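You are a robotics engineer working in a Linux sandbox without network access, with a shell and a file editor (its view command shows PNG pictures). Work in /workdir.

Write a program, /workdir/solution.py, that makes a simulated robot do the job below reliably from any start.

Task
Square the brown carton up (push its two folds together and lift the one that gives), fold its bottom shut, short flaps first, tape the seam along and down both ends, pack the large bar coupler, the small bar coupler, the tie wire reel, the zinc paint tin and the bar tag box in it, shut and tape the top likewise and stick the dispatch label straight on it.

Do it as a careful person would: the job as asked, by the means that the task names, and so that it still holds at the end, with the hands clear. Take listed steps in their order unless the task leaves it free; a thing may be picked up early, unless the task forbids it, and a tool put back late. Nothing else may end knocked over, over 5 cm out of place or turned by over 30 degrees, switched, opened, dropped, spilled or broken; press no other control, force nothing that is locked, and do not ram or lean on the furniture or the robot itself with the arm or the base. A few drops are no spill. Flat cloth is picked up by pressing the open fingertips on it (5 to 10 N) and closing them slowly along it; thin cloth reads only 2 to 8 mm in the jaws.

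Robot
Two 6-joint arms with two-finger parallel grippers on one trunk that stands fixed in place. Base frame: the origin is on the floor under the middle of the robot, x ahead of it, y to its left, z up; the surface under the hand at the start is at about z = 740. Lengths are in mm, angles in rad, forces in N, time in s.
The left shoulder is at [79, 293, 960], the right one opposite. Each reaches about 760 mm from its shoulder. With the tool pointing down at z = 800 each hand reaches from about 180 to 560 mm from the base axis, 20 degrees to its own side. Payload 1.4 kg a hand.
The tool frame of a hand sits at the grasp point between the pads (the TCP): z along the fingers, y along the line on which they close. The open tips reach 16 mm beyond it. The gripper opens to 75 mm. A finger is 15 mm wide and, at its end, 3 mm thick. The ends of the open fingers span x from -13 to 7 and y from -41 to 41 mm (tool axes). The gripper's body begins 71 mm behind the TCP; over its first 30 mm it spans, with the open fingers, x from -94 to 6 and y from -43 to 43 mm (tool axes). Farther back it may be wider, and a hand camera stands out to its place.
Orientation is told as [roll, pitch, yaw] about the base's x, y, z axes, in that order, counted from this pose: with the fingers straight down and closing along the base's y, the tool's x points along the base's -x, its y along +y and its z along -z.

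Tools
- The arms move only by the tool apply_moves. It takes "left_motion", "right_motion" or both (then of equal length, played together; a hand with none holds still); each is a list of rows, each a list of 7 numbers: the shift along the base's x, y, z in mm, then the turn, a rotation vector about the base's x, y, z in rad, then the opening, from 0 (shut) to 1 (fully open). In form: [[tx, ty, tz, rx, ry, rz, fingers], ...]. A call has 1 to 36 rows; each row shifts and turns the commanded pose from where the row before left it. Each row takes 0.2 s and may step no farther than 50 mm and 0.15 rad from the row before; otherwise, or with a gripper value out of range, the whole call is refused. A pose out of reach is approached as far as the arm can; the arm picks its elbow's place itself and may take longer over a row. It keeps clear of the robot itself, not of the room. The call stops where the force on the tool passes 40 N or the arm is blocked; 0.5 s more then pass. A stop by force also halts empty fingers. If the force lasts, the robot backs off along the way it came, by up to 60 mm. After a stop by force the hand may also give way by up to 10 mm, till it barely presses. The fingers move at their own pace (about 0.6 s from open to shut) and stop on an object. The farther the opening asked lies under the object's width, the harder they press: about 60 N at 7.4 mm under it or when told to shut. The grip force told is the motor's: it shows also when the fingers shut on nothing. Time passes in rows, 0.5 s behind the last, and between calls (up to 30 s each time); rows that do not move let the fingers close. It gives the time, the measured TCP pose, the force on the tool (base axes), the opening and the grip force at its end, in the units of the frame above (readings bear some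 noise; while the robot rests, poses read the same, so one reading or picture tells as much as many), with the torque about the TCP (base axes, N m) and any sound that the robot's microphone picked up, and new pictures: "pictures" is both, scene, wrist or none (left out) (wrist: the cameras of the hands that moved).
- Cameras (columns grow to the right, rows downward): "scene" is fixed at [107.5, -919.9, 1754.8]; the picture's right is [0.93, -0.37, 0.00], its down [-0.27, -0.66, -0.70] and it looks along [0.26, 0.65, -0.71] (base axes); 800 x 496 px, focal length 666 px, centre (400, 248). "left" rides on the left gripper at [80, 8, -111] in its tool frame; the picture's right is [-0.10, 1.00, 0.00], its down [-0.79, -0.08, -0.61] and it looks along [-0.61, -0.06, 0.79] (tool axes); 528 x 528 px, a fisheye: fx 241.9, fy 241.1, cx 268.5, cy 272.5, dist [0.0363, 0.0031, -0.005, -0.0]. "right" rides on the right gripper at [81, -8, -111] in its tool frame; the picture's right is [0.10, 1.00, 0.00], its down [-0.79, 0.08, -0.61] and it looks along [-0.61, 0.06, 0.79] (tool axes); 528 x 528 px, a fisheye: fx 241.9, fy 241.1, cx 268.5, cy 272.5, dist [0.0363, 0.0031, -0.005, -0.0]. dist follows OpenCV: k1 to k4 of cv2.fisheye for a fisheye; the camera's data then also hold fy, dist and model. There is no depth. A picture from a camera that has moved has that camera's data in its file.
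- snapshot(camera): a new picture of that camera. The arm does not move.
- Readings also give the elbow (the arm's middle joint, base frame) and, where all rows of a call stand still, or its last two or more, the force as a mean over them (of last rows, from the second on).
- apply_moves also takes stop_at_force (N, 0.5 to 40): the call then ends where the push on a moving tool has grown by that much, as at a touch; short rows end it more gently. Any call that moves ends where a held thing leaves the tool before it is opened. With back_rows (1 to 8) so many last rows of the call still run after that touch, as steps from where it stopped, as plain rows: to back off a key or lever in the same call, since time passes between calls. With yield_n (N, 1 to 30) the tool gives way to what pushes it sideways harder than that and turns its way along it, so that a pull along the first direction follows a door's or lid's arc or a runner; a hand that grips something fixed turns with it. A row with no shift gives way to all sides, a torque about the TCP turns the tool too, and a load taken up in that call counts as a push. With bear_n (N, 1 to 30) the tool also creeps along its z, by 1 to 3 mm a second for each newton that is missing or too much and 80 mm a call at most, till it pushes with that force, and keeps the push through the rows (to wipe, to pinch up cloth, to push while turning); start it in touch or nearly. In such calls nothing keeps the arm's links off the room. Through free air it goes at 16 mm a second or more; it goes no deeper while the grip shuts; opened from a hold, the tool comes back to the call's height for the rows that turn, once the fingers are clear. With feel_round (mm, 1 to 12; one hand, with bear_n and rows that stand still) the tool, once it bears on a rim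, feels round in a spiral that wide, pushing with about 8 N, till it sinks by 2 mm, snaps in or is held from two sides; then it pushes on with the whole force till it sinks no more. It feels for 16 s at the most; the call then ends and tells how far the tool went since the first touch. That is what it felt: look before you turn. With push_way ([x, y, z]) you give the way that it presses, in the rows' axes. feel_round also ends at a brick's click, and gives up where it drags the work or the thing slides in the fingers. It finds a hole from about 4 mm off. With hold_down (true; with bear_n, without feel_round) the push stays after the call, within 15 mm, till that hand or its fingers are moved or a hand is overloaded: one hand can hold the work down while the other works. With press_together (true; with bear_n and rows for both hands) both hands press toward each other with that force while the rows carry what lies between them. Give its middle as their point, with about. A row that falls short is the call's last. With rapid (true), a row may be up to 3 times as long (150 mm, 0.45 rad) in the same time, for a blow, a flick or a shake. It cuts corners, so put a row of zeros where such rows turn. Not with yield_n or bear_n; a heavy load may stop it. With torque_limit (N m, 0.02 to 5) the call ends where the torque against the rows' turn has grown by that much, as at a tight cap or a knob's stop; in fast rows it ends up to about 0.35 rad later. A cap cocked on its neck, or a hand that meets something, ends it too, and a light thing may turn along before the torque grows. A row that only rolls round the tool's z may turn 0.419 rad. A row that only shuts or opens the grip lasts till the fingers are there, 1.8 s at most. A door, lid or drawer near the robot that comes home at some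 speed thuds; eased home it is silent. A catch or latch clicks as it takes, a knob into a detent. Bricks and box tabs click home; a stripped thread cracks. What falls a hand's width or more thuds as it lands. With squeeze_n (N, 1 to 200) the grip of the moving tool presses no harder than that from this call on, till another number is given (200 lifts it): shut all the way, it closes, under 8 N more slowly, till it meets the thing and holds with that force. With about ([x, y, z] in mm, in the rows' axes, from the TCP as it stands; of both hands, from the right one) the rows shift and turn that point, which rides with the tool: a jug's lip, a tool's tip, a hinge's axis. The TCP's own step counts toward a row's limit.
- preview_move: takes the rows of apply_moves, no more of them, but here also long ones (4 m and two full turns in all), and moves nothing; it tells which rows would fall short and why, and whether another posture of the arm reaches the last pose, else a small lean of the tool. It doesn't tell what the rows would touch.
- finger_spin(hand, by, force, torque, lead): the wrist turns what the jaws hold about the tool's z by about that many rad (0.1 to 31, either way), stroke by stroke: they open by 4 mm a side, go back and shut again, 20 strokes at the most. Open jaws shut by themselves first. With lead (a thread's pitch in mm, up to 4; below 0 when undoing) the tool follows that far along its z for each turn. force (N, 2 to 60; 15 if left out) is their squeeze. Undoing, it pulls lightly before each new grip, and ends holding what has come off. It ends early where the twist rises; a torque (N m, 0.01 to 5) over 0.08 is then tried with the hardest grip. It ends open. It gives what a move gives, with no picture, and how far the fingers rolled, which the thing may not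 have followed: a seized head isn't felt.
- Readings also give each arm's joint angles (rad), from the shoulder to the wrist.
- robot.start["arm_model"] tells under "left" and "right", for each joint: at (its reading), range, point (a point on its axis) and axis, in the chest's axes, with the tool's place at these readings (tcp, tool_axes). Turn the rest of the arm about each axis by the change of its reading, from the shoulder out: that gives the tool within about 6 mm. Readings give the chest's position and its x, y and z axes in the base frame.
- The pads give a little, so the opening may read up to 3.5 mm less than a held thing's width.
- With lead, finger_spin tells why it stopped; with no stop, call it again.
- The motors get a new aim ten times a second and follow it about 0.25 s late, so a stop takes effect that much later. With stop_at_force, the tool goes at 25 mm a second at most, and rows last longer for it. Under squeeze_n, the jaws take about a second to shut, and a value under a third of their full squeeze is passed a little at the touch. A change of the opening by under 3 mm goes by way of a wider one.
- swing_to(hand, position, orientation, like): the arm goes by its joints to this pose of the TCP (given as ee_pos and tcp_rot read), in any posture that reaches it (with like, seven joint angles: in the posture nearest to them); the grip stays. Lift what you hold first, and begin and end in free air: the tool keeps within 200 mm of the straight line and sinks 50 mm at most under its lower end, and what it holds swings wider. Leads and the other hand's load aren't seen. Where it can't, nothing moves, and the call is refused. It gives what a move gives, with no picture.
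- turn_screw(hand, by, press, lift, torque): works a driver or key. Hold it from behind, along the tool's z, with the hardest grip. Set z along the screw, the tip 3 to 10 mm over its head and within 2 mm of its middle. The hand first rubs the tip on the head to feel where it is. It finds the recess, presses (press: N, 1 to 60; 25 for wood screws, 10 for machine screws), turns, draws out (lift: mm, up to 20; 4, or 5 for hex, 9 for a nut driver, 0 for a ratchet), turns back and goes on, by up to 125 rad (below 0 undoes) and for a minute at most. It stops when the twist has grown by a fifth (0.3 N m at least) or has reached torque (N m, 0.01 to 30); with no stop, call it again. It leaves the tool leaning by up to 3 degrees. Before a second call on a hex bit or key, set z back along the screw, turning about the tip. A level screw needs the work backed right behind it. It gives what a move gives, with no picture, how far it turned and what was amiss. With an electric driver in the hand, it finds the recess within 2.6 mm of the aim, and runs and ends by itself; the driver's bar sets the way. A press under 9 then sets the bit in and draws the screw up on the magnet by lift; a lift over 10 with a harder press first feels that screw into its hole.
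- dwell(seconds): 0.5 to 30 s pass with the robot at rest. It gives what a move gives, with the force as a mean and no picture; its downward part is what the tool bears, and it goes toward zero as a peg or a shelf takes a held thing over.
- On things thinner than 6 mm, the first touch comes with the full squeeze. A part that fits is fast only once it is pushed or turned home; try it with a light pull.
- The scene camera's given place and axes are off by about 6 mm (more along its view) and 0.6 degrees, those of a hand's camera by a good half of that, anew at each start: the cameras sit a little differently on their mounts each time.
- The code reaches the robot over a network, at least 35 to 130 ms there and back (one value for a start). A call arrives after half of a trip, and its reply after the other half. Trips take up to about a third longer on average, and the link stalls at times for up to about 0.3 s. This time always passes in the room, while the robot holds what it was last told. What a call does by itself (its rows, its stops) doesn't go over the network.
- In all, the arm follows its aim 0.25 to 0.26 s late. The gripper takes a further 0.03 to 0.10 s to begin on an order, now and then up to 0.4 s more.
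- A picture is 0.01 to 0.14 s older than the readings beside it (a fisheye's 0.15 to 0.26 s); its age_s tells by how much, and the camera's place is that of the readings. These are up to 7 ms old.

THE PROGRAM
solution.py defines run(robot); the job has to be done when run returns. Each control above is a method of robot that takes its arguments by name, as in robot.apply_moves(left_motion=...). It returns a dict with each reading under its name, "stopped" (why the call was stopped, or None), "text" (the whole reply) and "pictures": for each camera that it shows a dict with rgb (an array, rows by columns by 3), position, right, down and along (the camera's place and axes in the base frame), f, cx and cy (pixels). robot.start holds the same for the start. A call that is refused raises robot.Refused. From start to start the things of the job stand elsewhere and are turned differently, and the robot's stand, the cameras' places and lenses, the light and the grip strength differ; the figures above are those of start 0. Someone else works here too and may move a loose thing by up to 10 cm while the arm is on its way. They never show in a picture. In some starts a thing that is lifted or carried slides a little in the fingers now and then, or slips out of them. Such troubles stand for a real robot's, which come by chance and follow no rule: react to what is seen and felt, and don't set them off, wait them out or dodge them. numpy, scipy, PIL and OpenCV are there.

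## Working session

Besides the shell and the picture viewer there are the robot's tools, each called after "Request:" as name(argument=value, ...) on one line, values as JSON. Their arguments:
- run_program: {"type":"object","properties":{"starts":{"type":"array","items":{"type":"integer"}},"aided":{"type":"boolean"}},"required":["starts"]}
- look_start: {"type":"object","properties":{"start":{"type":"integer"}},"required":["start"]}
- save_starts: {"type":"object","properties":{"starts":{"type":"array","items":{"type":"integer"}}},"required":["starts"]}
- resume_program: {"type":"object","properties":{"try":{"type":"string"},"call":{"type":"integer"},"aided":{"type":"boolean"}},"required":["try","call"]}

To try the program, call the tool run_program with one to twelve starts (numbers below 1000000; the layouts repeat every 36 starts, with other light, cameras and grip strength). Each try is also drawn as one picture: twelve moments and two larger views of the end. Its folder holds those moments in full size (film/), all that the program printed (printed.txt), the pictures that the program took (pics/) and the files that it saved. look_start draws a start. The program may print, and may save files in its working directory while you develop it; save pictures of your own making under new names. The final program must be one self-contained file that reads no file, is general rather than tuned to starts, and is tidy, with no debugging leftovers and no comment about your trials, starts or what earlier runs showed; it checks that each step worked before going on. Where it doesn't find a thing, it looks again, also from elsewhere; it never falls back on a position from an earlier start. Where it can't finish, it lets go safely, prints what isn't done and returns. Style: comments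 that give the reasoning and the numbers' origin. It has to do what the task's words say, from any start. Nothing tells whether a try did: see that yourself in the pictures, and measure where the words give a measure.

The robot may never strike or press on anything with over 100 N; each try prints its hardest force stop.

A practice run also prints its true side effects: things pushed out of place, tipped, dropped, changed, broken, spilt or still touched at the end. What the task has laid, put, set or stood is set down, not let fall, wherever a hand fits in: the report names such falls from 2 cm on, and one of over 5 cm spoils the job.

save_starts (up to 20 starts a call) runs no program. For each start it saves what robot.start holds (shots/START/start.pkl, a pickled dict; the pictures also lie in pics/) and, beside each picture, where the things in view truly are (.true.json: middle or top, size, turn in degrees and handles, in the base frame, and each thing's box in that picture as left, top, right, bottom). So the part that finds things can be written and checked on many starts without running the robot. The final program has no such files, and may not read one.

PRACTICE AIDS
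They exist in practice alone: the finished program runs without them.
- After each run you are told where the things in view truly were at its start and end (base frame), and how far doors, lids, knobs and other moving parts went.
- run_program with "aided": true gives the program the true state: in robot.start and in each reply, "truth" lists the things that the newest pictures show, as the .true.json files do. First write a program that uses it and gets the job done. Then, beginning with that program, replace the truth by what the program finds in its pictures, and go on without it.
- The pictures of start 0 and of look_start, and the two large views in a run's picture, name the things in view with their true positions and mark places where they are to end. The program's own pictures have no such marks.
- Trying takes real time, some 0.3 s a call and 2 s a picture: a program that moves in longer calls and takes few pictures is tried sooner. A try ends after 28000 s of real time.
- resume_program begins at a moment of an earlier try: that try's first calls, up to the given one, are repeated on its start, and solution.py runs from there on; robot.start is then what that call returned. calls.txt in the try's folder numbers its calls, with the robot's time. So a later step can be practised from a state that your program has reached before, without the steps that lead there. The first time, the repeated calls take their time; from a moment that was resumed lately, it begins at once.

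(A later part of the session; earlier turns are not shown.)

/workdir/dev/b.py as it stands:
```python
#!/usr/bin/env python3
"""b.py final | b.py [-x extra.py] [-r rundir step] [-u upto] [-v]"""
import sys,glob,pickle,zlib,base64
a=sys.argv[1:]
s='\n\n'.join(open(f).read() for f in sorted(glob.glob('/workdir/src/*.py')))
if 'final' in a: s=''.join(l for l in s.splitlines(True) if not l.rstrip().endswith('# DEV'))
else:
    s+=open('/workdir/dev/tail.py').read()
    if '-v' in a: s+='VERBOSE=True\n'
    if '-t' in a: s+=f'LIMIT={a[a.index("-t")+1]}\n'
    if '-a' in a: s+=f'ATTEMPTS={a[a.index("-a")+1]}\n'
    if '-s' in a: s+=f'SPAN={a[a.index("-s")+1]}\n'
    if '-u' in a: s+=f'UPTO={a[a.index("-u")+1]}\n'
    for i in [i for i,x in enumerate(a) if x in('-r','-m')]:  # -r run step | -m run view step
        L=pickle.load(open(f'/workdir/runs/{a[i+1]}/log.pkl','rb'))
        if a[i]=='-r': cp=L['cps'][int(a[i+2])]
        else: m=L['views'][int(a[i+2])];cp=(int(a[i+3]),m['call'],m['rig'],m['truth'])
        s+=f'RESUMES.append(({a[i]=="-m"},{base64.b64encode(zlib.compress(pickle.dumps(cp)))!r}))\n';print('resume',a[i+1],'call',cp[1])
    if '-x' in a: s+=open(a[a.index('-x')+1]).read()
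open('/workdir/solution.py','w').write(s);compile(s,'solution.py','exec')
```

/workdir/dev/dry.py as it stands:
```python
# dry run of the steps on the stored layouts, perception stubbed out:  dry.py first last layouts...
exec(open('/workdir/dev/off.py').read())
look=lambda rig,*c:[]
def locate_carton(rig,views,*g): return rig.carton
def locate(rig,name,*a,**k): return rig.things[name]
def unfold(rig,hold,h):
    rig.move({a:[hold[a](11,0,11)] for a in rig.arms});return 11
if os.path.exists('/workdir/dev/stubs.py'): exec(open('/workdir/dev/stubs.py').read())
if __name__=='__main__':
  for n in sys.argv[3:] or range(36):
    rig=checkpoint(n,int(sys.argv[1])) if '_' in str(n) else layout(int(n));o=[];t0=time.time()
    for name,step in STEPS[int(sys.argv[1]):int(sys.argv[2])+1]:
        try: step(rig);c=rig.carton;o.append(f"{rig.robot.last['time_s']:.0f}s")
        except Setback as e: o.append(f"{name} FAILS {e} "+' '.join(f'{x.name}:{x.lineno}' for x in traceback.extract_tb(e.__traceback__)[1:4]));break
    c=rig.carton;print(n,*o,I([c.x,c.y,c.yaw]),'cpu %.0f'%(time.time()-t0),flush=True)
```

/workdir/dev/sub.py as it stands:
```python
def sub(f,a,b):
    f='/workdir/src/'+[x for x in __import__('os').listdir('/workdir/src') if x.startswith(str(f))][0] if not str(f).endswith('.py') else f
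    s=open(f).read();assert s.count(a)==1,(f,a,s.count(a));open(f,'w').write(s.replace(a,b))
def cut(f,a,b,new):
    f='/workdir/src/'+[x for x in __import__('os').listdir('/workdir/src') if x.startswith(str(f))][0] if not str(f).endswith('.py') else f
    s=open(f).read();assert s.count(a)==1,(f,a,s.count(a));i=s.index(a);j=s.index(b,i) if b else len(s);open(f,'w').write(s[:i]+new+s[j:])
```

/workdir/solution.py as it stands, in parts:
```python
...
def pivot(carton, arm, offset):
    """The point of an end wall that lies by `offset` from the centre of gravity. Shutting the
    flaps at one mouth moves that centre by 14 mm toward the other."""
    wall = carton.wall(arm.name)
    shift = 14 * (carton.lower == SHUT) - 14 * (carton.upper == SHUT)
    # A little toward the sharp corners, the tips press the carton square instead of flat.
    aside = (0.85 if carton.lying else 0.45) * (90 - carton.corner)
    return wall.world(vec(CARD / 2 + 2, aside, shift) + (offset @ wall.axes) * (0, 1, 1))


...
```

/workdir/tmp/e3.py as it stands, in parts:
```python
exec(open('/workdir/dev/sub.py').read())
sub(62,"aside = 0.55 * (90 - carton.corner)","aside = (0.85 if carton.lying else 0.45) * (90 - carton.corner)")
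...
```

Request:
run_program(starts=[12,101,120,104,115,37,24,52], aided=true)

```text
start 12: the program ran to its end; ended at 187 s after 100 calls; force stops 0; side effects: none; picture: runs/104_start12/film.png
truly, at the start (base frame, mm): brown carton middle [417.0, -211.0, 742.0], turned -59.0 degrees; large bar coupler middle [507.0, 86.0, 756.0], turned 106.0 degrees; brown carton inside top [379.0, -234.0, 828.0], turned -59.0 degrees; small bar coupler middle [515.0, 177.0, 753.0], turned 24.0 degrees; tie wire reel middle [338.0, 209.0, 755.0], turned -10.0 degrees; zinc paint tin middle [373.0, 125.0, 760.0], turned -100.0 degrees; bar tag box middle [627.0, 271.0, 755.0], turned -57.0 degrees; dispatch label middle [615.0, 38.0, 815.0], turned -112.0 degrees; brown carton left bottom flap middle [322.0, -228.0, 749.0], turned to 0.0 degrees (shut 90.0, open 0.0); brown carton front bottom flap middle [337.0, -260.0, 742.0], turned to 0.0 degrees (shut 90.0, open 0.0); brown carton left wall middle [399.0, -181.0, 749.0], turned to 2.0 degrees (shut 90.0, open 0.0); brown carton left top flap middle [476.0, -135.0, 749.0], turned to 0.0 degrees (shut 90.0, open 0.0); brown carton front top flap middle [498.0, -163.0, 742.0], turned to 0.0 degrees (shut 90.0, open 0.0); brown carton back bottom flap middle [425.0, -405.0, 752.0], turned to 0.0 degrees (shut 90.0, open 0.0); brown carton back wall middle [505.0, -357.0, 752.0], turned to 178.0 degrees (shut 90.0, open 0.0); brown carton back top flap middle [585.0, -308.0, 752.0], turned to 0.0 degrees (shut 90.0, open 0.0)
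truly, at the end (base frame, mm): brown carton middle [345.0, -131.0, 876.0], turned -89.0 degrees; brown carton inside top [432.0, -129.0, 921.0], turned -89.0 degrees; tie wire reel middle [338.0, 209.0, 755.0], turned -10.0 degrees; zinc paint tin middle [373.0, 125.0, 760.0], turned -100.0 degrees; bar tag box middle [627.0, 271.0, 755.0], turned -57.0 degrees; dispatch label middle [615.0, 38.0, 815.0], turned -112.0 degrees; brown carton left bottom flap middle [430.0, -51.0, 926.0], turned to 86.5 degrees (shut 90.0, open 0.0); brown carton left wall middle [430.0, -7.0, 876.0], turned to 89.8 degrees (shut 90.0, open 0.0); brown carton right bottom flap middle [434.0, -208.0, 925.0], turned to 87.7 degrees (shut 90.0, open 0.0); brown carton right wall middle [435.0, -251.0, 876.0], turned to 89.8 degrees (shut 90.0, open 0.0); brown carton back bottom flap middle [491.0, -128.0, 960.0], turned to 40.9 degrees (shut 90.0, open 0.0); brown carton front bottom flap middle [345.0, -131.0, 970.0], turned to 0.2 degrees (shut 90.0, open 0.0); brown carton back wall middle [519.0, -128.0, 876.0], turned to 90.2 degrees (shut 90.0, open 0.0); brown carton left top flap middle [430.0, -7.0, 787.0], turned to 0.0 degrees (shut 90.0, open 0.0); brown carton right top flap middle [435.0, -251.0, 787.0], turned to -0.0 degrees (shut 90.0, open 0.0); brown carton back top flap middle [518.0, -128.0, 783.0], turned to 1.3 degrees (shut 90.0, open 0.0)
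truly, parts that move: brown carton left bottom flap turns from 90 (shut) to 0 (open) degrees: 0 at the start, 0 to 163.6 on the way, 86.5 at the end; brown carton front bottom flap turns from 90 (shut) to 0 (open) degrees: 0 at the start, 0 to 0.2 on the way, 0.2 at the end; brown carton left wall turns from 90 (shut) to 0 (open) degrees: 2 at the start, 2 to 133.8 on the way, 89.8 at the end; brown carton left top flap turns from 90 (shut) to 0 (open) degrees: 0 at the start, 0 to 0 on the way, 0 at the end; brown carton front top flap turns from 90 (shut) to 0 (open) degrees: 0 at the start, 0 to 1 on the way, 1 at the end; brown carton back bottom flap turns from 90 (shut) to 0 (open) degrees: 0 at the start, -0.1 to 82.3 on the way, 40.9 at the end; brown carton back wall turns from 90 (shut) to 0 (open) degrees: 178 at the start, 46.2 to 178 on the way, 90.2 at the end; brown carton back top flap turns from 90 (shut) to 0 (open) degrees: 0 at the start, 0 to 1.3 on the way, 1.3 at the end

start 101: the program ran to its end; ended at 213 s after 114 calls; force stops 0; side effects: none; picture: runs/104_start101/film.png
truly, at the start (base frame, mm): brown carton middle [529.0, -210.0, 742.0], turned -68.0 degrees; large bar coupler middle [466.0, 48.0, 756.0], turned 42.0 degrees; brown carton inside top [487.0, -227.0, 828.0], turned -68.0 degrees; small bar coupler middle [410.0, 271.0, 753.0], turned -39.0 degrees; tie wire reel middle [377.0, -55.0, 755.0], turned -8.0 degrees; zinc paint tin middle [414.0, 167.0, 760.0], turned -91.0 degrees; bar tag box middle [537.0, 201.0, 755.0], turned 108.0 degrees; dispatch label middle [586.0, 14.0, 815.0], turned -94.0 degrees; brown carton left bottom flap middle [432.0, -211.0, 749.0], turned to 0.0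 degrees (shut 90.0, open 0.0); brown carton front bottom flap middle [442.0, -245.0, 742.0], turned to 0.0 degrees (shut 90.0, open 0.0); brown carton left wall middle [516.0, -178.0, 749.0], turned to 2.0 degrees (shut 90.0, open 0.0); brown carton left top flap middle [599.0, -144.0, 749.0], turned to 0.0 degrees (shut 90.0, open 0.0); brown carton front top flap middle [616.0, -175.0, 742.0], turned to 0.0 degrees (shut 90.0, open 0.0); brown carton back bottom flap middle [505.0, -403.0, 752.0], turned to 0.0 degrees (shut 90.0, open 0.0); label feeder middle [612.0, 12.0, 777.0], turned -94.0 degrees; brown carton back wall middle [592.0, -368.0, 752.0], turned to 178.0 degrees (shut 90.0, open 0.0)
truly, at the end (base frame, mm): brown carton middle [339.0, -140.0, 876.0], turned -88.0 degrees; large bar coupler middle [466.0, 48.0, 756.0], turned 42.0 degrees; brown carton inside top [426.0, -137.0, 921.0], turned -88.0 degrees; small bar coupler middle [410.0, 271.0, 753.0], turned -39.0 degrees; zinc paint tin middle [414.0, 167.0, 760.0], turned -91.0 degrees; bar tag box middle [537.0, 201.0, 755.0], turned 108.0 degrees; dispatch label middle [586.0, 14.0, 815.0], turned -94.0 degrees; brown carton left bottom flap middle [424.0, -58.0, 925.0], turned to 87.7 degrees (shut 90.0, open 0.0); brown carton right bottom flap middle [428.0, -215.0, 924.0], turned to 88.9 degrees (shut 90.0, open 0.0); brown carton left wall middle [422.0, -15.0, 876.0], turned to 90.1 degrees (shut 90.0, open 0.0); brown carton right wall middle [430.0, -258.0, 876.0], turned to 90.1 degrees (shut 90.0, open 0.0); brown carton back bottom flap middle [485.0, -135.0, 960.0], turned to 41.0 degrees (shut 90.0, open 0.0); brown carton front bottom flap middle [339.0, -140.0, 970.0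], turned to 0.0 degrees (shut 90.0, open 0.0); brown carton left top flap middle [422.0, -16.0, 787.0], turned to 1.3 degrees (shut 90.0, open 0.0); brown carton back wall middle [513.0, -134.0, 876.0], turned to 89.9 degrees (shut 90.0, open 0.0); brown carton right top flap middle [430.0, -258.0, 787.0], turned to 0.0 degrees (shut 90.0, open 0.0)
truly, parts that move: brown carton left bottom flap turns from 90 (shut) to 0 (open) degrees: 0 at the start, 0 to 164.6 on the way, 87.7 at the end; brown carton front bottom flap turns from 90 (shut) to 0 (open) degrees: 0 at the start, 0 to 0 on the way, 0 at the end; brown carton left wall turns from 90 (shut) to 0 (open) degrees: 2 at the start, 2 to 135 on the way, 90.1 at the end; brown carton left top flap turns from 90 (shut) to 0 (open) degrees: 0 at the start, 0 to 3.6 on the way, 1.3 at the end; brown carton front top flap turns from 90 (shut) to 0 (open) degrees: 0 at the start, 0 to 1.2 on the way, 0.1 at the end; brown carton back bottom flap turns from 90 (shut) to 0 (open) degrees: 0 at the start, 0 to 82.9 on the way, 41 at the end; brown carton back wall turns from 90 (shut) to 0 (open) degrees: 178 at the start, 45 to 178 on the way, 89.9 at the end; brown carton right bottom flap turns from 90 (shut) to 0 (open) degrees: -0 at the start, -0 to 166.5 on the way, 88.9 at the end

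start 120: the program ran to its end; ended at 182 s after 101 calls; force stops 0; side effects: none; picture: runs/104_start120/film.png
truly, at the start (base frame, mm): brown carton middle [417.0, -211.0, 742.0], turned -59.0 degrees; large bar coupler middle [507.0, 86.0, 756.0], turned 106.0 degrees; brown carton inside top [379.0, -234.0, 828.0], turned -59.0 degrees; small bar coupler middle [515.0, 177.0, 753.0], turned 24.0 degrees; tie wire reel middle [338.0, 209.0, 755.0], turned -10.0 degrees; zinc paint tin middle [373.0, 125.0, 760.0], turned -100.0 degrees; bar tag box middle [627.0, 271.0, 755.0], turned -57.0 degrees; dispatch label middle [615.0, 38.0, 815.0], turned -112.0 degrees; brown carton left bottom flap middle [322.0, -228.0, 749.0], turned to 0.0 degrees (shut 90.0, open 0.0); brown carton left wall middle [399.0, -181.0, 749.0], turned to 2.0 degrees (shut 90.0, open 0.0); brown carton front bottom flap middle [337.0, -260.0, 742.0], turned to 0.0 degrees (shut 90.0, open 0.0); brown carton left top flap middle [476.0, -135.0, 749.0], turned to 0.0 degrees (shut 90.0, open 0.0); brown carton front top flap middle [498.0, -163.0, 742.0], turned to 0.0 degrees (shut 90.0, open 0.0); brown carton back bottom flap middle [425.0, -405.0, 752.0], turned to 0.0 degrees (shut 90.0, open 0.0); brown carton back wall middle [505.0, -357.0, 752.0], turned to 178.0 degrees (shut 90.0, open 0.0); brown carton back top flap middle [585.0, -308.0, 752.0], turned to 0.0 degrees (shut 90.0, open 0.0)
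truly, at the end (base frame, mm): brown carton middle [345.0, -135.0, 876.0], turned -89.0 degrees; large bar coupler middle [507.0, 86.0, 756.0], turned 106.0 degrees; brown carton inside top [432.0, -134.0, 921.0], turned -89.0 degrees; tie wire reel middle [338.0, 209.0, 755.0], turned -10.0 degrees; zinc paint tin middle [373.0, 125.0, 760.0], turned -100.0 degrees; bar tag box middle [627.0, 271.0, 755.0], turned -57.0 degrees; dispatch label middle [615.0, 38.0, 815.0], turned -112.0 degrees; brown carton left bottom flap middle [431.0, -55.0, 926.0], turned to 86.7 degrees (shut 90.0, open 0.0); brown carton left wall middle [431.0, -12.0, 876.0], turned to 90.1 degrees (shut 90.0, open 0.0); brown carton right bottom flap middle [433.0, -212.0, 925.0], turned to 88.1 degrees (shut 90.0, open 0.0); brown carton right wall middle [433.0, -255.0, 876.0], turned to 90.1 degrees (shut 90.0, open 0.0); brown carton back bottom flap middle [490.0, -133.0, 960.0], turned to 41.1 degrees (shut 90.0, open 0.0); brown carton front bottom flap middle [345.0, -135.0, 970.0], turned to 0.1 degrees (shut 90.0, open 0.0); brown carton left top flap middle [431.0, -12.0, 787.0], turned to 0.0 degrees (shut 90.0, open 0.0); brown carton back wall middle [519.0, -132.0, 876.0], turned to 89.9 degrees (shut 90.0, open 0.0); brown carton right top flap middle [433.0, -255.0, 787.0], turned to -0.0 degrees (shut 90.0, open 0.0)
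truly, parts that move: brown carton left bottom flap turns from 90 (shut) to 0 (open) degrees: 0 at the start, 0 to 163.9 on the way, 86.7 at the end; brown carton left wall turns from 90 (shut) to 0 (open) degrees: 2 at the start, 2 to 134.4 on the way, 90.1 at the end; brown carton front bottom flap turns from 90 (shut) to 0 (open) degrees: 0 at the start, 0 to 0.2 on the way, 0.1 at the end; brown carton left top flap turns from 90 (shut) to 0 (open) degrees: 0 at the start, 0 to 0 on the way, 0 at the end; brown carton front top flap turns from 90 (shut) to 0 (open) degrees: 0 at the start, 0 to 1.2 on the way, -0 at the end; brown carton back bottom flap turns from 90 (shut) to 0 (open) degrees: 0 at the start, -0.1 to 83.2 on the way, 41.1 at the end; brown carton back wall turns from 90 (shut) to 0 (open) degrees: 178 at the start, 45.6 to 178 on the way, 89.9 at the end; brown carton back top flap turns from 90 (shut) to 0 (open) degrees: 0 at the start, 0 to 0 on the way, 0 at the end

start 104: the program ran to its end; ended at 197 s after 113 calls; force stops 0; side effects: none; picture: runs/104_start104/film.png
truly, at the start (base frame, mm): brown carton middle [347.0, -67.0, 742.0], turned -58.0 degrees; large bar coupler middle [263.0, 195.0, 756.0], turned 112.0 degrees; brown carton inside top [309.0, -90.0, 828.0], turned -58.0 degrees; small bar coupler middle [361.0, 141.0, 753.0], turned -83.0 degrees; tie wire reel middle [448.0, 210.0, 755.0], turned 38.0 degrees; zinc paint tin middle [333.0, 336.0, 760.0], turned -60.0 degrees; bar tag box middle [520.0, 325.0, 755.0], turned -84.0 degrees; dispatch label middle [548.0, 205.0, 815.0], turned -89.0 degrees; brown carton left bottom flap middle [252.0, -84.0, 749.0], turned to 0.0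 degrees (shut 90.0, open 0.0); brown carton left wall middle [329.0, -37.0, 749.0], turned to 2.0 degrees (shut 90.0, open 0.0); brown carton front bottom flap middle [267.0, -116.0, 742.0], turned to 0.0 degrees (shut 90.0, open 0.0); brown carton left top flap middle [405.0, 11.0, 749.0], turned to 0.0 degrees (shut 90.0, open 0.0); brown carton front top flap middle [427.0, -17.0, 742.0], turned to 0.0 degrees (shut 90.0, open 0.0); brown carton back bottom flap middle [357.0, -260.0, 752.0], turned to 0.0 degrees (shut 90.0, open 0.0); brown carton back wall middle [437.0, -211.0, 752.0], turned to 178.0 degrees (shut 90.0, open 0.0); brown carton back top flap middle [516.0, -162.0, 752.0], turned to 0.0 degrees (shut 90.0, open 0.0)
truly, at the end (base frame, mm): brown carton middle [349.0, -135.0, 876.0], turned -90.0 degrees; large bar coupler middle [263.0, 195.0, 756.0], turned 112.0 degrees; brown carton inside top [436.0, -135.0, 921.0], turned -90.0 degrees; small bar coupler middle [362.0, 181.0, 753.0], turned -84.0 degrees; tie wire reel middle [448.0, 210.0, 755.0], turned 38.0 degrees; zinc paint tin middle [333.0, 336.0, 760.0], turned -60.0 degrees; bar tag box middle [520.0, 325.0, 755.0], turned -84.0 degrees; dispatch label middle [548.0, 205.0, 815.0], turned -89.0 degrees; brown carton left bottom flap middle [436.0, -56.0, 926.0], turned to 86.3 degrees (shut 90.0, open 0.0); brown carton right bottom flap middle [436.0, -214.0, 925.0], turned to 87.9 degrees (shut 90.0, open 0.0); brown carton left wall middle [436.0, -13.0, 876.0], turned to 89.7 degrees (shut 90.0, open 0.0); brown carton right wall middle [436.0, -257.0, 876.0], turned to 89.7 degrees (shut 90.0, open 0.0); brown carton back bottom flap middle [494.0, -135.0, 960.0], turned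 to 40.9 degrees (shut 90.0, open 0.0); brown carton front bottom flap middle [349.0, -135.0, 970.0], turned to 0.1 degrees (shut 90.0, open 0.0); brown carton left top flap middle [436.0, -13.0, 787.0], turned to 0.0 degrees (shut 90.0, open 0.0); brown carton back wall middle [523.0, -135.0, 876.0], turned to 90.3 degrees (shut 90.0, open 0.0)
truly, parts that move: brown carton left bottom flap turns from 90 (shut) to 0 (open) degrees: 0 at the start, 0 to 163.3 on the way, 86.3 at the end; brown carton left wall turns from 90 (shut) to 0 (open) degrees: 2 at the start, 2 to 135 on the way, 89.7 at the end; brown carton front bottom flap turns from 90 (shut) to 0 (open) degrees: 0 at the start, 0 to 0.1 on the way, 0.1 at the end; brown carton left top flap turns from 90 (shut) to 0 (open) degrees: 0 at the start, 0 to 0 on the way, 0 at the end; brown carton front top flap turns from 90 (shut) to 0 (open) degrees: 0 at the start, -0.2 to 1.1 on the way, -0 at the end; brown carton back bottom flap turns from 90 (shut) to 0 (open) degrees: 0 at the start, 0 to 82.1 on the way, 40.9 at the end; brown carton back wall turns from 90 (shut) to 0 (open) degrees: 178 at the start, 45 to 178 on the way, 90.3 at the end; brown carton back top flap turns from 90 (shut) to 0 (open) degrees: 0 at the start, 0 to 1.4 on the way, 1.3 at the end

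start 115: the program ran to its end; ended at 167 s after 93 calls; force stops 0; side effects: none; picture: runs/104_start115/film.png
truly, at the start (base frame, mm): brown carton middle [415.0, -193.0, 742.0], turned -98.0 degrees; large bar coupler middle [336.0, 155.0, 756.0], turned 26.0 degrees; brown carton inside top [371.0, -187.0, 828.0], turned -98.0 degrees; small bar coupler middle [408.0, 38.0, 753.0], turned -73.0 degrees; tie wire reel middle [490.0, 29.0, 755.0], turned -84.0 degrees; zinc paint tin middle [476.0, 197.0, 760.0], turned 100.0 degrees; bar tag box middle [585.0, 210.0, 755.0], turned -50.0 degrees; dispatch label middle [617.0, 62.0, 815.0], turned -92.0 degrees; brown carton left bottom flap middle [331.0, -146.0, 749.0], turned to 0.0 degrees (shut 90.0, open 0.0); brown carton front bottom flap middle [322.0, -180.0, 742.0], turned to 0.0 degrees (shut 90.0, open 0.0); brown carton left wall middle [420.0, -158.0, 749.0], turned to 2.0 degrees (shut 90.0, open 0.0); brown carton left top flap middle [509.0, -171.0, 749.0], turned to 0.0 degrees (shut 90.0, open 0.0); brown carton back bottom flap middle [298.0, -348.0, 752.0], turned to 0.0 degrees (shut 90.0, open 0.0); brown carton front top flap middle [508.0, -206.0, 742.0], turned to 0.0 degrees (shut 90.0, open 0.0); brown carton back wall middle [391.0, -361.0, 752.0], turned to 178.0 degrees (shut 90.0, open 0.0); brown carton back top flap middle [484.0, -374.0, 752.0], turned to 0.0 degrees (shut 90.0, open 0.0)
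truly, at the end (base frame, mm): brown carton middle [337.0, -143.0, 876.0], turned -91.0 degrees; large bar coupler middle [336.0, 155.0, 756.0], turned 26.0 degrees; brown carton inside top [424.0, -144.0, 921.0], turned -91.0 degrees; small bar coupler middle [408.0, 38.0, 753.0], turned -73.0 degrees; tie wire reel middle [490.0, 29.0, 755.0], turned -84.0 degrees; zinc paint tin middle [476.0, 197.0, 760.0], turned 100.0 degrees; bar tag box middle [585.0, 210.0, 755.0], turned -50.0 degrees; dispatch label middle [617.0, 62.0, 815.0], turned -92.0 degrees; brown carton left bottom flap middle [426.0, -63.0, 925.0], turned to 88.0 degrees (shut 90.0, open 0.0); brown carton right bottom flap middle [422.0, -221.0, 925.0], turned to 87.1 degrees (shut 90.0, open 0.0); brown carton left wall middle [426.0, -20.0, 876.0], turned to 91.3 degrees (shut 90.0, open 0.0); brown carton right wall middle [422.0, -264.0, 876.0], turned to 91.3 degrees (shut 90.0, open 0.0); brown carton back bottom flap middle [483.0, -141.0, 960.0], turned to 40.5 degrees (shut 90.0, open 0.0); brown carton front bottom flap middle [336.0, -143.0, 970.0], turned to -1.4 degrees (shut 90.0, open 0.0); brown carton back wall middle [511.0, -141.0, 876.0], turned to 88.7 degrees (shut 90.0, open 0.0); brown carton left top flap middle [426.0, -20.0, 787.0], turned to 0.0 degrees (shut 90.0, open 0.0)
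truly, parts that move: brown carton left bottom flap turns from 90 (shut) to 0 (open) degrees: 0 at the start, 0 to 164.1 on the way, 88 at the end; brown carton front bottom flap turns from 90 (shut) to 0 (open) degrees: 0 at the start, -1.4 to 0.2 on the way, -1.4 at the end; brown carton left wall turns from 90 (shut) to 0 (open) degrees: 2 at the start, 2 to 133.5 on the way, 91.3 at the end; brown carton left top flap turns from 90 (shut) to 0 (open) degrees: 0 at the start, 0 to 0 on the way, 0 at the end; brown carton back bottom flap turns from 90 (shut) to 0 (open) degrees: 0 at the start, -1.5 to 82.5 on the way, 40.5 at the end; brown carton front top flap turns from 90 (shut) to 0 (open) degrees: 0 at the start, 0 to 1.5 on the way, 0 at the end; brown carton back wall turns from 90 (shut) to 0 (open) degrees: 178 at the start, 46.5 to 178 on the way, 88.7 at the end; brown carton back top flap turns from 90 (shut) to 0 (open) degrees: 0 at the start, 0 to 0.1 on the way, 0.1 at the end

start 37: the program ran to its end; ended at 189 s after 108 calls; force stops 0; side effects: none; picture: runs/104_start37/film.png
truly, at the start (base frame, mm): brown carton middle [360.0, -145.0, 742.0], turned -90.0 degrees; large bar coupler middle [269.0, 209.0, 756.0], turned -13.0 degrees; brown carton inside top [315.0, -145.0, 828.0], turned -90.0 degrees; small bar coupler middle [284.0, 15.0, 753.0], turned 34.0 degrees; tie wire reel middle [209.0, 97.0, 755.0], turned 84.0 degrees; zinc paint tin middle [369.0, 62.0, 760.0], turned -11.0 degrees; bar tag box middle [432.0, 258.0, 755.0], turned -26.0 degrees; dispatch label middle [505.0, 70.0, 815.0], turned -90.0 degrees; brown carton left bottom flap middle [270.0, -110.0, 749.0], turned to 0.0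 degrees (shut 90.0, open 0.0); brown carton front bottom flap middle [266.0, -145.0, 742.0], turned to 0.0 degrees (shut 90.0, open 0.0); brown carton left wall middle [360.0, -110.0, 749.0], turned to 2.0 degrees (shut 90.0, open 0.0); brown carton back bottom flap middle [266.0, -315.0, 752.0], turned to 0.0 degrees (shut 90.0, open 0.0); brown carton back wall middle [360.0, -315.0, 752.0], turned to 178.0 degrees (shut 90.0, open 0.0); brown carton left top flap middle [450.0, -110.0, 749.0], turned to 0.0 degrees (shut 90.0, open 0.0); brown carton front top flap middle [454.0, -145.0, 742.0], turned to 0.0 degrees (shut 90.0, open 0.0); brown carton back top flap middle [454.0, -315.0, 752.0], turned to 0.0 degrees (shut 90.0, open 0.0)
truly, at the end (base frame, mm): brown carton middle [340.0, -135.0, 876.0], turned -92.0 degrees; large bar coupler middle [269.0, 209.0, 756.0], turned -13.0 degrees; brown carton inside top [427.0, -138.0, 921.0], turned -92.0 degrees; small bar coupler middle [284.0, 15.0, 753.0], turned 34.0 degrees; tie wire reel middle [209.0, 97.0, 755.0], turned 84.0 degrees; zinc paint tin middle [362.0, 112.0, 760.0], turned 4.0 degrees; dispatch label middle [505.0, 70.0, 815.0], turned -90.0 degrees; brown carton left bottom flap middle [430.0, -60.0, 926.0], turned to 86.4 degrees (shut 90.0, open 0.0); brown carton left wall middle [431.0, -17.0, 876.0], turned to 89.8 degrees (shut 90.0, open 0.0); brown carton right bottom flap middle [424.0, -217.0, 925.0], turned to 87.1 degrees (shut 90.0, open 0.0); brown carton right wall middle [422.0, -260.0, 876.0], turned to 89.8 degrees (shut 90.0, open 0.0); brown carton back bottom flap middle [485.0, -141.0, 960.0], turned to 40.7 degrees (shut 90.0, open 0.0); brown carton front bottom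 flap middle [340.0, -135.0, 970.0], turned to 0.0 degrees (shut 90.0, open 0.0); brown carton back wall middle [514.0, -142.0, 876.0], turned to 90.2 degrees (shut 90.0, open 0.0); brown carton left top flap middle [431.0, -17.0, 787.0], turned to 0.0 degrees (shut 90.0, open 0.0); brown carton right top flap middle [422.0, -260.0, 787.0], turned to -0.0 degrees (shut 90.0, open 0.0)
truly, parts that move: brown carton left bottom flap turns from 90 (shut) to 0 (open) degrees: 0 at the start, 0 to 163.9 on the way, 86.4 at the end; brown carton front bottom flap turns from 90 (shut) to 0 (open) degrees: 0 at the start, 0 to 0 on the way, 0 at the end; brown carton left wall turns from 90 (shut) to 0 (open) degrees: 2 at the start, 2 to 134.1 on the way, 89.8 at the end; brown carton back bottom flap turns from 90 (shut) to 0 (open) degrees: 0 at the start, -0.1 to 82.4 on the way, 40.7 at the end; brown carton back wall turns from 90 (shut) to 0 (open) degrees: 178 at the start, 45.9 to 178 on the way, 90.2 at the end; brown carton left top flap turns from 90 (shut) to 0 (open) degrees: 0 at the start, 0 to 0 on the way, 0 at the end; brown carton front top flap turns from 90 (shut) to 0 (open) degrees: 0 at the start, 0 to 1.6 on the way, 1.5 at the end; brown carton back top flap turns from 90 (shut) to 0 (open) degrees: 0 at the start, 0 to 0.5 on the way, 0.5 at the end

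start 24: the program ran to its end; ended at 184 s after 101 calls; force stops 0; side effects: none; picture: runs/104_start24/film.png
truly, at the start (base frame, mm): brown carton middle [446.0, -144.0, 742.0], turned -69.0 degrees; large bar coupler middle [383.0, 50.0, 756.0], turned 156.0 degrees; brown carton inside top [405.0, -160.0, 828.0], turned -69.0 degrees; small bar coupler middle [410.0, 164.0, 753.0], turned -154.0 degrees; tie wire reel middle [460.0, 323.0, 755.0], turned -133.0 degrees; zinc paint tin middle [521.0, 208.0, 760.0], turned -82.0 degrees; bar tag box middle [527.0, 113.0, 755.0], turned 89.0 degrees; dispatch label middle [700.0, 145.0, 815.0], turned -111.0 degrees; brown carton left bottom flap middle [350.0, -144.0, 749.0], turned to 0.0 degrees (shut 90.0, open 0.0); brown carton front bottom flap middle [359.0, -178.0, 742.0], turned to 0.0 degrees (shut 90.0, open 0.0); brown carton left wall middle [433.0, -111.0, 749.0], turned to 2.0 degrees (shut 90.0, open 0.0); brown carton left top flap middle [517.0, -78.0, 749.0], turned to 0.0 degrees (shut 90.0, open 0.0); brown carton front top flap middle [534.0, -110.0, 742.0], turned to 0.0 degrees (shut 90.0, open 0.0); brown carton back bottom flap middle [421.0, -336.0, 752.0], turned to 0.0 degrees (shut 90.0, open 0.0); brown carton back wall middle [508.0, -302.0, 752.0], turned to 178.0 degrees (shut 90.0, open 0.0); brown carton right bottom flap middle [437.0, -368.0, 745.0], turned to -0.0 degrees (shut 90.0, open 0.0)
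truly, at the end (base frame, mm): brown carton middle [349.0, -140.0, 876.0], turned -88.0 degrees; large bar coupler middle [383.0, 50.0, 756.0], turned 156.0 degrees; brown carton inside top [435.0, -137.0, 921.0], turned -88.0 degrees; tie wire reel middle [460.0, 323.0, 755.0], turned -133.0 degrees; zinc paint tin middle [521.0, 208.0, 760.0], turned -82.0 degrees; dispatch label middle [700.0, 145.0, 815.0], turned -111.0 degrees; brown carton right bottom flap middle [438.0, -214.0, 925.0], turned to 87.9 degrees (shut 90.0, open 0.0); brown carton left bottom flap middle [433.0, -57.0, 925.0], turned to 87.5 degrees (shut 90.0, open 0.0); brown carton left wall middle [431.0, -14.0, 876.0], turned to 90.7 degrees (shut 90.0, open 0.0); brown carton right wall middle [440.0, -257.0, 876.0], turned to 90.7 degrees (shut 90.0, open 0.0); brown carton back bottom flap middle [494.0, -132.0, 960.0], turned to 41.2 degrees (shut 90.0, open 0.0); brown carton front bottom flap middle [348.0, -140.0, 970.0], turned to -1.4 degrees (shut 90.0, open 0.0); brown carton left top flap middle [431.0, -14.0, 787.0], turned to 0.0 degrees (shut 90.0, open 0.0); brown carton back wall middle [522.0, -131.0, 876.0], turned to 89.3 degrees (shut 90.0, open 0.0); brown carton right top flap middle [440.0, -257.0, 787.0], turned to -0.0 degrees (shut 90.0, open 0.0); brown carton back top flap middle [522.0, -131.0, 783.0], turned to 0.6 degrees (shut 90.0, open 0.0)
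truly, parts that move: brown carton left bottom flap turns from 90 (shut) to 0 (open) degrees: 0 at the start, 0 to 164.5 on the way, 87.5 at the end; brown carton front bottom flap turns from 90 (shut) to 0 (open) degrees: 0 at the start, -2.1 to 0 on the way, -1.4 at the end; brown carton left wall turns from 90 (shut) to 0 (open) degrees: 2 at the start, 2 to 135 on the way, 90.7 at the end; brown carton left top flap turns from 90 (shut) to 0 (open) degrees: 0 at the start, 0 to 0 on the way, 0 at the end; brown carton front top flap turns from 90 (shut) to 0 (open) degrees: 0 at the start, 0 to 1.1 on the way, 0.5 at the end; brown carton back bottom flap turns from 90 (shut) to 0 (open) degrees: 0 at the start, -2.7 to 83.3 on the way, 41.2 at the end; brown carton back wall turns from 90 (shut) to 0 (open) degrees: 178 at the start, 45 to 178 on the way, 89.3 at the end; brown carton right bottom flap turns from 90 (shut) to 0 (open) degrees: -0 at the start, -0.1 to 166 on the way, 87.9 at the end

start 52: the program ran to its end; ended at 269 s after 157 calls; force stops 0; side effects: none; picture: runs/104_start52/film.png
truly, at the start (base frame, mm): large bar coupler middle [389.0, 222.0, 756.0], turned 117.0 degrees; brown carton inside top [465.0, -145.0, 828.0], turned -90.0 degrees; small bar coupler middle [512.0, 241.0, 753.0], turned 137.0 degrees; tie wire reel middle [694.0, -44.0, 755.0], turned -109.0 degrees; zinc paint tin middle [548.0, 68.0, 760.0], turned -15.0 degrees; bar tag box middle [632.0, 194.0, 755.0], turned 104.0 degrees; dispatch label middle [655.0, 70.0, 815.0], turned -90.0 degrees; brown carton left bottom flap middle [420.0, -110.0, 749.0], turned to 0.0 degrees (shut 90.0, open 0.0); brown carton front bottom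 flap middle [416.0, -145.0, 742.0], turned to 0.0 degrees (shut 90.0, open 0.0); brown carton left wall middle [510.0, -110.0, 749.0], turned to 2.0 degrees (shut 90.0, open 0.0); brown carton back bottom flap middle [416.0, -315.0, 752.0], turned to 0.0 degrees (shut 90.0, open 0.0); brown carton back wall middle [510.0, -315.0, 752.0], turned to 178.0 degrees (shut 90.0, open 0.0); brown carton left top flap middle [600.0, -110.0, 749.0], turned to 0.0 degrees (shut 90.0, open 0.0); brown carton front top flap middle [604.0, -145.0, 742.0], turned to 0.0 degrees (shut 90.0, open 0.0); brown carton back top flap middle [604.0, -315.0, 752.0], turned to 0.0 degrees (shut 90.0, open 0.0); label feeder middle [681.0, 70.0, 777.0], turned -90.0 degrees
truly, at the end (base frame, mm): brown carton middle [333.0, -134.0, 876.0], turned -87.0 degrees; large bar coupler middle [389.0, 222.0, 756.0], turned 117.0 degrees; brown carton inside top [419.0, -131.0, 921.0], turned -87.0 degrees; small bar coupler middle [512.0, 241.0, 753.0], turned 137.0 degrees; tie wire reel middle [757.0, -48.0, 755.0], turned -105.0 degrees; zinc paint tin middle [548.0, 68.0, 760.0], turned -15.0 degrees; bar tag box middle [632.0, 194.0, 755.0], turned 104.0 degrees; dispatch label middle [655.0, 70.0, 815.0], turned -90.0 degrees; brown carton left bottom flap middle [417.0, -51.0, 925.0], turned to 88.0 degrees (shut 90.0, open 0.0); brown carton left wall middle [414.0, -8.0, 876.0], turned to 90.5 degrees (shut 90.0, open 0.0); brown carton right bottom flap middle [422.0, -208.0, 925.0], turned to 87.8 degrees (shut 90.0, open 0.0); brown carton right wall middle [425.0, -251.0, 876.0], turned to 90.5 degrees (shut 90.0, open 0.0); brown carton back bottom flap middle [478.0, -126.0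, 960.0], turned to 41.3 degrees (shut 90.0, open 0.0); brown carton front bottom flap middle [333.0, -134.0, 970.0], turned to 0.4 degrees (shut 90.0, open 0.0); brown carton left top flap middle [414.0, -8.0, 787.0], turned to 0.0 degrees (shut 90.0, open 0.0); brown carton back wall middle [506.0, -125.0, 876.0], turned to 89.5 degrees (shut 90.0, open 0.0)
truly, parts that move: brown carton left bottom flap turns from 90 (shut) to 0 (open) degrees: 0 at the start, 0 to 164.5 on the way, 88 at the end; brown carton front bottom flap turns from 90 (shut) to 0 (open) degrees: 0 at the start, 0 to 0.4 on the way, 0.4 at the end; brown carton left wall turns from 90 (shut) to 0 (open) degrees: 2 at the start, 2 to 134.6 on the way, 90.5 at the end; brown carton back bottom flap turns from 90 (shut) to 0 (open) degrees: 0 at the start, -0.2 to 83.1 on the way, 41.3 at the end; brown carton back wall turns from 90 (shut) to 0 (open) degrees: 178 at the start, 45.4 to 178 on the way, 89.5 at the end; brown carton left top flap turns from 90 (shut) to 0 (open) degrees: 0 at the start, 0 to 0 on the way, 0 at the end; brown carton front top flap turns from 90 (shut) to 0 (open) degrees: 0 at the start, 0 to 1 on the way, 0.4 at the end; brown carton back top flap turns from 90 (shut) to 0 (open) degrees: 0 at the start, 0 to 0.8 on the way, 0.8 at the end
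```

```bash
cd /workdir; for s in 12 101 120 104 115 37 24 52; do echo "--- $s"; sed -n '/== 2/,$p' runs/104_start$s/out.txt | sed 's/bbf.*bw=/bw=/' | cut -c1-150 | grep -v "place\|swing"; done
```

```text
--- 12
== 2 stand it with its bottom up call 64 t 115.3 pics 37 cpu 29 wall 235
  match 0.94 0.88 448 429,-238,-0,72,0,0
  carry dict_values([(60, 60, 25, -180), (90, 70, 5, -90)])
      truth 345,-207,0,0 bw=91 lw=89 rw=89
      truth 445,-156,1,84 bw=78 lw=102 rw=102
  match 0.95 0.94 497 431,-134,3,94,0,0
  match 0.67 0.17 409 430,-137,33,93,0,0
== 3 fold the bottom in call 77 t 137.7 pics 45 cpu 35 wall 277
  match 0.94 0.78 350 431,-132,3,96,0,0
  short dict_values([(75, 30, 15), (90, 30, 82)])
      truth 434,-130,3,90 bw=89 lw=91 rw=91
  match 0.91 0.93 297 427,-133,2,91,-2,0
  long far (0, 82)
      truth 433,-129,1,90 bw=90 lw=91 rw=90
  match 0.94 0.93 522 428,-131,1,90,0,40
== 4 tape the bottom call 100 t 186.9 pics 55 cpu 43 wall 367
--- 101
== 2 stand it with its bottom up call 78 t 145.4 pics 38 cpu 41 wall 315
  match 0.94 0.87 416 499,-211,4,74,0,0
  carry dict_values([(60, 60, 15, 30), (70, 70, 15, -90)])
      truth 571,-180,4,0 bw=91 lw=89 rw=89
      truth 431,-136,3,93 bw=91 lw=89 rw=89
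  match 0.95 0.90 535 447,-139,3,92,-2,2
  match 0.66 0.32 407 489,-124,6,95,0,0
== 3 fold the bottom in call 91 t 166.3 pics 46 cpu 47 wall 354
  match 0.93 0.78 425 447,-137,3,93,-2,0
  short dict_values([(70, 30, 15), (90, 30, 82)])
      truth 433,-136,3,90 bw=90 lw=90 rw=90
  match 0.89 0.82 304 441,-136,2,91,-2,2
  long far (0, 82)
      truth 426,-137,2,90 bw=90 lw=90 rw=90
  match 0.92 0.84 543 438,-137,2,90,-2,42
== 4 tape the bottom call 114 t 213.0 pics 56 cpu 56 wall 448
--- 120
== 2 stand it with its bottom up call 64 t 110.8 pics 37 cpu 29 wall 242
  match 0.95 0.89 453 433,-231,1,73,0,0
  carry dict_values([(60, 60, 25, -180), (70, 70, 15, -90)])
      truth 346,-203,0,0 bw=90 lw=90 rw=90
      truth 440,-156,0,87 bw=90 lw=102 rw=102
  match 0.94 0.91 537 434,-136,2,95,0,0
  match 0.60 0.23 442 464,-117,8,99,0,0
== 3 fold the bottom in call 78 t 133.6 pics 45 cpu 35 wall 284
  match 0.93 0.76 434 434,-136,2,95,-2,0
  short dict_values([(75, 30, 15), (90, 30, 82)])
      truth 433,-134,3,90 bw=89 lw=91 rw=91
  match 0.89 0.87 289 428,-135,1,92,0,0
  long far (0, 82)
      truth 431,-133,1,90 bw=89 lw=91 rw=91
  match 0.93 0.91 550 430,-135,0,90,0,40
== 4 tape the bottom call 101 t 181.8 pics 55 cpu 43 wall 374
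--- 104
== 2 stand it with its bottom up call 77 t 129.7 pics 38 cpu 30 wall 269
  match 0.93 0.88 419 388,-89,11,74,0,0
  carry dict_values([(70, 60, 15, 30), (70, 70, 35, -120)])
      truth 302,-80,11,0 bw=91 lw=89 rw=89
      truth 440,-141,3,91 bw=91 lw=93 rw=93
  match 0.92 0.89 505 438,-137,2,90,-2,0
  match 0.69 0.38 409 487,-151,2,79,0,0
== 3 fold the bottom in call 90 t 149.2 pics 46 cpu 35 wall 310
  match 0.92 0.72 400 439,-136,2,92,-2,0
  short dict_values([(70, 30, 15), (90, 30, 82)])
      truth 439,-131,3,90 bw=92 lw=88 rw=88
  match 0.89 0.81 357 433,-136,-0,90,-2,2
  long far (0, 82)
      truth 436,-135,0,90 bw=90 lw=90 rw=90
  match 0.91 0.89 562 433,-135,-1,90,-2,40
== 4 tape the bottom call 113 t 196.7 pics 56 cpu 43 wall 402
--- 115
== 2 stand it with its bottom up call 54 t 94.5 pics 31 cpu 24 wall 202
  match 0.94 0.92 466 411,-235,-9,72,0,0
  carry dict_values([(70, 60, 25, -180), (70, 70, 15, -90)])
      truth 500,-222,-10,0 bw=94 lw=86 rw=86
      truth 436,-161,1,83 bw=82 lw=98 rw=98
  match 0.94 0.87 495 429,-138,2,95,0,2
  match 0.65 0.23 381 439,-153,48,91,0,0
== 3 fold the bottom in call 67 t 117.2 pics 39 cpu 30 wall 243
  match 0.95 0.86 370 428,-136,3,95,0,0
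  short dict_values([(70, 30, 15), (90, 30, 82)])
      truth 428,-145,2,90 bw=88 lw=92 rw=92
  match 0.89 0.83 272 424,-139,-0,92,-4,0
  match 0.90 0.88 298 425,-139,-0,92,-6,0
  long far (0, 82)
      truth 424,-145,-1,90 bw=88 lw=92 rw=92
  match 0.92 0.91 528 424,-137,-1,91,-2,42
== 4 tape the bottom call 93 t 166.7 pics 51 cpu 39 wall 334
--- 37
== 2 stand it with its bottom up call 69 t 118.6 pics 32 cpu 28 wall 242
  match 0.93 0.96 395 358,-204,1,73,0,0
  carry dict_values([(70, 60, 25, 120), (70, 70, 25, 30)])
      truth 273,-182,0,0 bw=90 lw=90 rw=90
      truth 433,-157,-1,92 bw=90 lw=101 rw=101
  match 0.92 0.88 428 430,-137,1,95,0,2
  match 0.67 0.28 452 478,-143,1,83,0,0
== 3 fold the bottom in call 82 t 140.3 pics 40 cpu 33 wall 284
  match 0.92 0.76 396 430,-136,1,97,-2,0
  short dict_values([(75, 30, 15), (90, 30, 82)])
      truth 431,-137,1,90 bw=91 lw=89 rw=89
  match 0.88 0.86 278 424,-139,-1,91,-4,0
  match 0.87 0.90 332 423,-139,-1,91,-4,0
  long far (0, 82)
      truth 428,-139,-2,90 bw=90 lw=90 rw=90
  match 0.92 0.90 547 424,-138,-2,90,-2,42
== 4 tape the bottom call 108 t 188.8 pics 52 cpu 42 wall 383
--- 24
== 2 stand it with its bottom up call 64 t 111.1 pics 37 cpu 27 wall 223
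  match 0.95 0.88 394 445,-177,4,73,0,0
  carry dict_values([(70, 70, 25, -150), (70, 70, 25, -90)])
      truth 366,-154,4,0 bw=107 lw=89 rw=89
      truth 444,-151,3,87 bw=107? lw=98 rw=98
  match 0.94 0.91 382 433,-136,3,96,0,0
  match 0.68 0.18 371 428,-105,-18,94,0,0
== 3 fold the bottom in call 78 t 133.5 pics 45 cpu 33 wall 261
  match 0.95 0.80 251 432,-136,4,98,0,-2
  short dict_values([(75, 30, 15), (90, 30, 82)])
      truth 439,-136,3,90 bw=89 lw=91 rw=91
  match 0.92 0.90 242 429,-136,3,92,-4,-2
  long far (0, 82)
      truth 436,-137,2,90 bw=89 lw=91 rw=91
  match 0.94 0.88 365 428,-136,2,92,-2,42
== 4 tape the bottom call 101 t 184.2 pics 55 cpu 42 wall 354
--- 52
== 2 stand it with its bottom up call 120 t 194.2 pics 63 cpu 41 wall 359
  match 0.94 0.82 422 511,-184,-1,75,0,0
  carry dict_values([(70, 60, 15, -180), (70, 70, 15, -90)])
      truth 598,-158,-1,0 bw=92 lw=88 rw=88
      truth 431,-155,1,86 bw=92 lw=101 rw=101
  match 0.94 0.93 545 426,-134,3,95,0,0
  match 0.61 0.13 401 433,-115,21,97,0,0
== 3 fold the bottom in call 134 t 217.7 pics 71 cpu 47 wall 404
  match 0.94 0.90 404 426,-133,3,96,0,0
  short dict_values([(70, 30, 15), (90, 30, 82)])
      truth 423,-130,3,90 bw=89 lw=91 rw=91
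  match 0.88 0.82 313 422,-132,2,92,0,0
  long far (0, 82)
      truth 420,-130,3,90 bw=89 lw=91 rw=91
  match 0.93 0.88 550 422,-132,3,92,0,42
== 4 tape the bottom call 157 t 268.2 pics 81 cpu 56 wall 499
```

```bash
cd /workdir; python3 - <<'EOF'
exec(open('/workdir/dev/sub.py').read())
sub(62,'''    # A little toward the sharp corners, the tips press the carton square instead of flat.
''','''    # A little toward the sharp corners, the tips press the carton square instead of flat. When it
    # lies, its creases and its weight resist with some 100 N mm, which takes a lever of 30 mm.
''')
EOF
(python3 dev/dry.py 1 14 19 > tmp/d1.txt 2>&1 &  python3 dev/dry.py 1 14 28 > tmp/d2.txt 2>&1 & python3 dev/dry.py 1 14 25 > tmp/d3.txt 2>&1; wait); tail -n 4 tmp/d1.txt tmp/d2.txt tmp/d3.txt | cut -c1-200; grep -i "turned in\|Error\|setback" tmp/d?.txt | head; grep -n "check_gun" dev/dry.py
python3 dev/b.py final; python3 dev/unused.py; awk 'length>108' solution.py; grep -n "DEV\|peek\|truth" solution.py; cp solution.py tmp/final_105.py; rm -rf tmp/src_105; cp -r src tmp/src_105; diff tmp/final_102.py solution.py
```

```text
==> tmp/d1.txt <==
  lay -1 40
    None
    None
19 52s 67s 103s 218s 250s 297s 346s 391s 440s 488s 523s 640s 677s 732s 460,-137,6 cpu 134

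==> tmp/d2.txt <==
  lay -1 36
    None
    None
28 46s 61s 99s 243s 276s 333s 380s 426s 473s 518s 554s 698s 735s 790s 460,-145,6 cpu 144

==> tmp/d3.txt <==
  lay -1 40
    None
    None
25 44s 60s 98s 215s 247s 292s 339s 387s 433s 477s 513s 629s 672s 727s 460,-137,6 cpu 134
def run 3414
local play row
local play row
undefined set()
2081,2082c2081,2083
<     # A little toward the sharp corners, the tips press the carton square instead of flat.
<     aside = 0.45 * (90 - carton.corner)
---
>     # A little toward the sharp corners, the tips press the carton square instead of flat. When it
>     # lies, its creases and its weight resist with some 100 N mm, which takes a lever of 30 mm.
>     aside = (0.85 if carton.lying else 0.45) * (90 - carton.corner)
2085a2087,2091
> def sag(carton):
>     """How far the middle of the lying carton goes to the left as it is pressed square."""
>     return carton.lying * WIDTH / 2 * cos(carton.corner) * carton.ground.axes[:, 1]
> 
> 
2089c2095,2096
<     aside, ahead = vec(0, min(rig.carton.y - goal.y, 0), 0), 60 * goal.ground.axes[:, 0]
---
>     aside = vec(0, min(rig.carton.y + sag(rig.carton)[1] - goal.y, 0), 0)
>     ahead = 60 * goal.ground.axes[:, 0]
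2106c2113
<     return [take.shifted(30 * outward[0]), take, take.shifted((15 + 15 * tips) * UP),
---
>     return [take.shifted(30 * outward[0]), take, take.shifted((15 + 15 * tips) * UP + sag(carton)),
2149a2157,2160
>     # Under the full squeeze, leaning walls would slide on the tips. So it builds up while the hands
>     # push the carton square, with its lower fold pressed on the bench.
>     down = {arm: 4 * rig.carton.lying * max(arm.side * cos(rig.carton.corner), 0) * UP for arm in rig.arms}
>     pressed = {arm: held[arm][1].but(force=held[arm][1].force - down[arm]) for arm in rig.arms}
2151c2162
<     rig.move({arm: [ways[arm][1], held[arm][1]] for arm in rig.arms}, 35)
---
>     rig.move({arm: [ways[arm][1], pressed[arm].shifted(sag(rig.carton))] for arm in rig.arms}, 35)
2689c2700,2701
<     """See by its roll of tape how the gun lies in the hand: it may slide or tilt on the pads."""
---
>     """See by its roll of tape how the gun lies in the hand: it may slide or tilt on the pads. If
>     the arm could no longer lead the roller all the way, the gun is laid down, to be taken anew."""
2697,2700c2709,2716
<     if result.support < 0.5:
<         return_gun(rig)
<         raise Setback("the gun has turned in the fingers")
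<     right.load = replace(load, frame=slid(result.x))
---
>     if result.support >= 0.5:
>         right.load = replace(load, frame=slid(result.x))
>         _, spare = right.solve(sum(taping_way(rig.carton, right.load.frame), []))
>         if spare.min() > -0.03:
>             return
>     park(rig, rig.left)
>     return_gun(rig)
>     raise Setback("the gun has turned in the fingers")
3374a3391,3392
>     with suppress(Setback):
>         park(rig, *[arm for arm in rig.arms if not arm.load])
```

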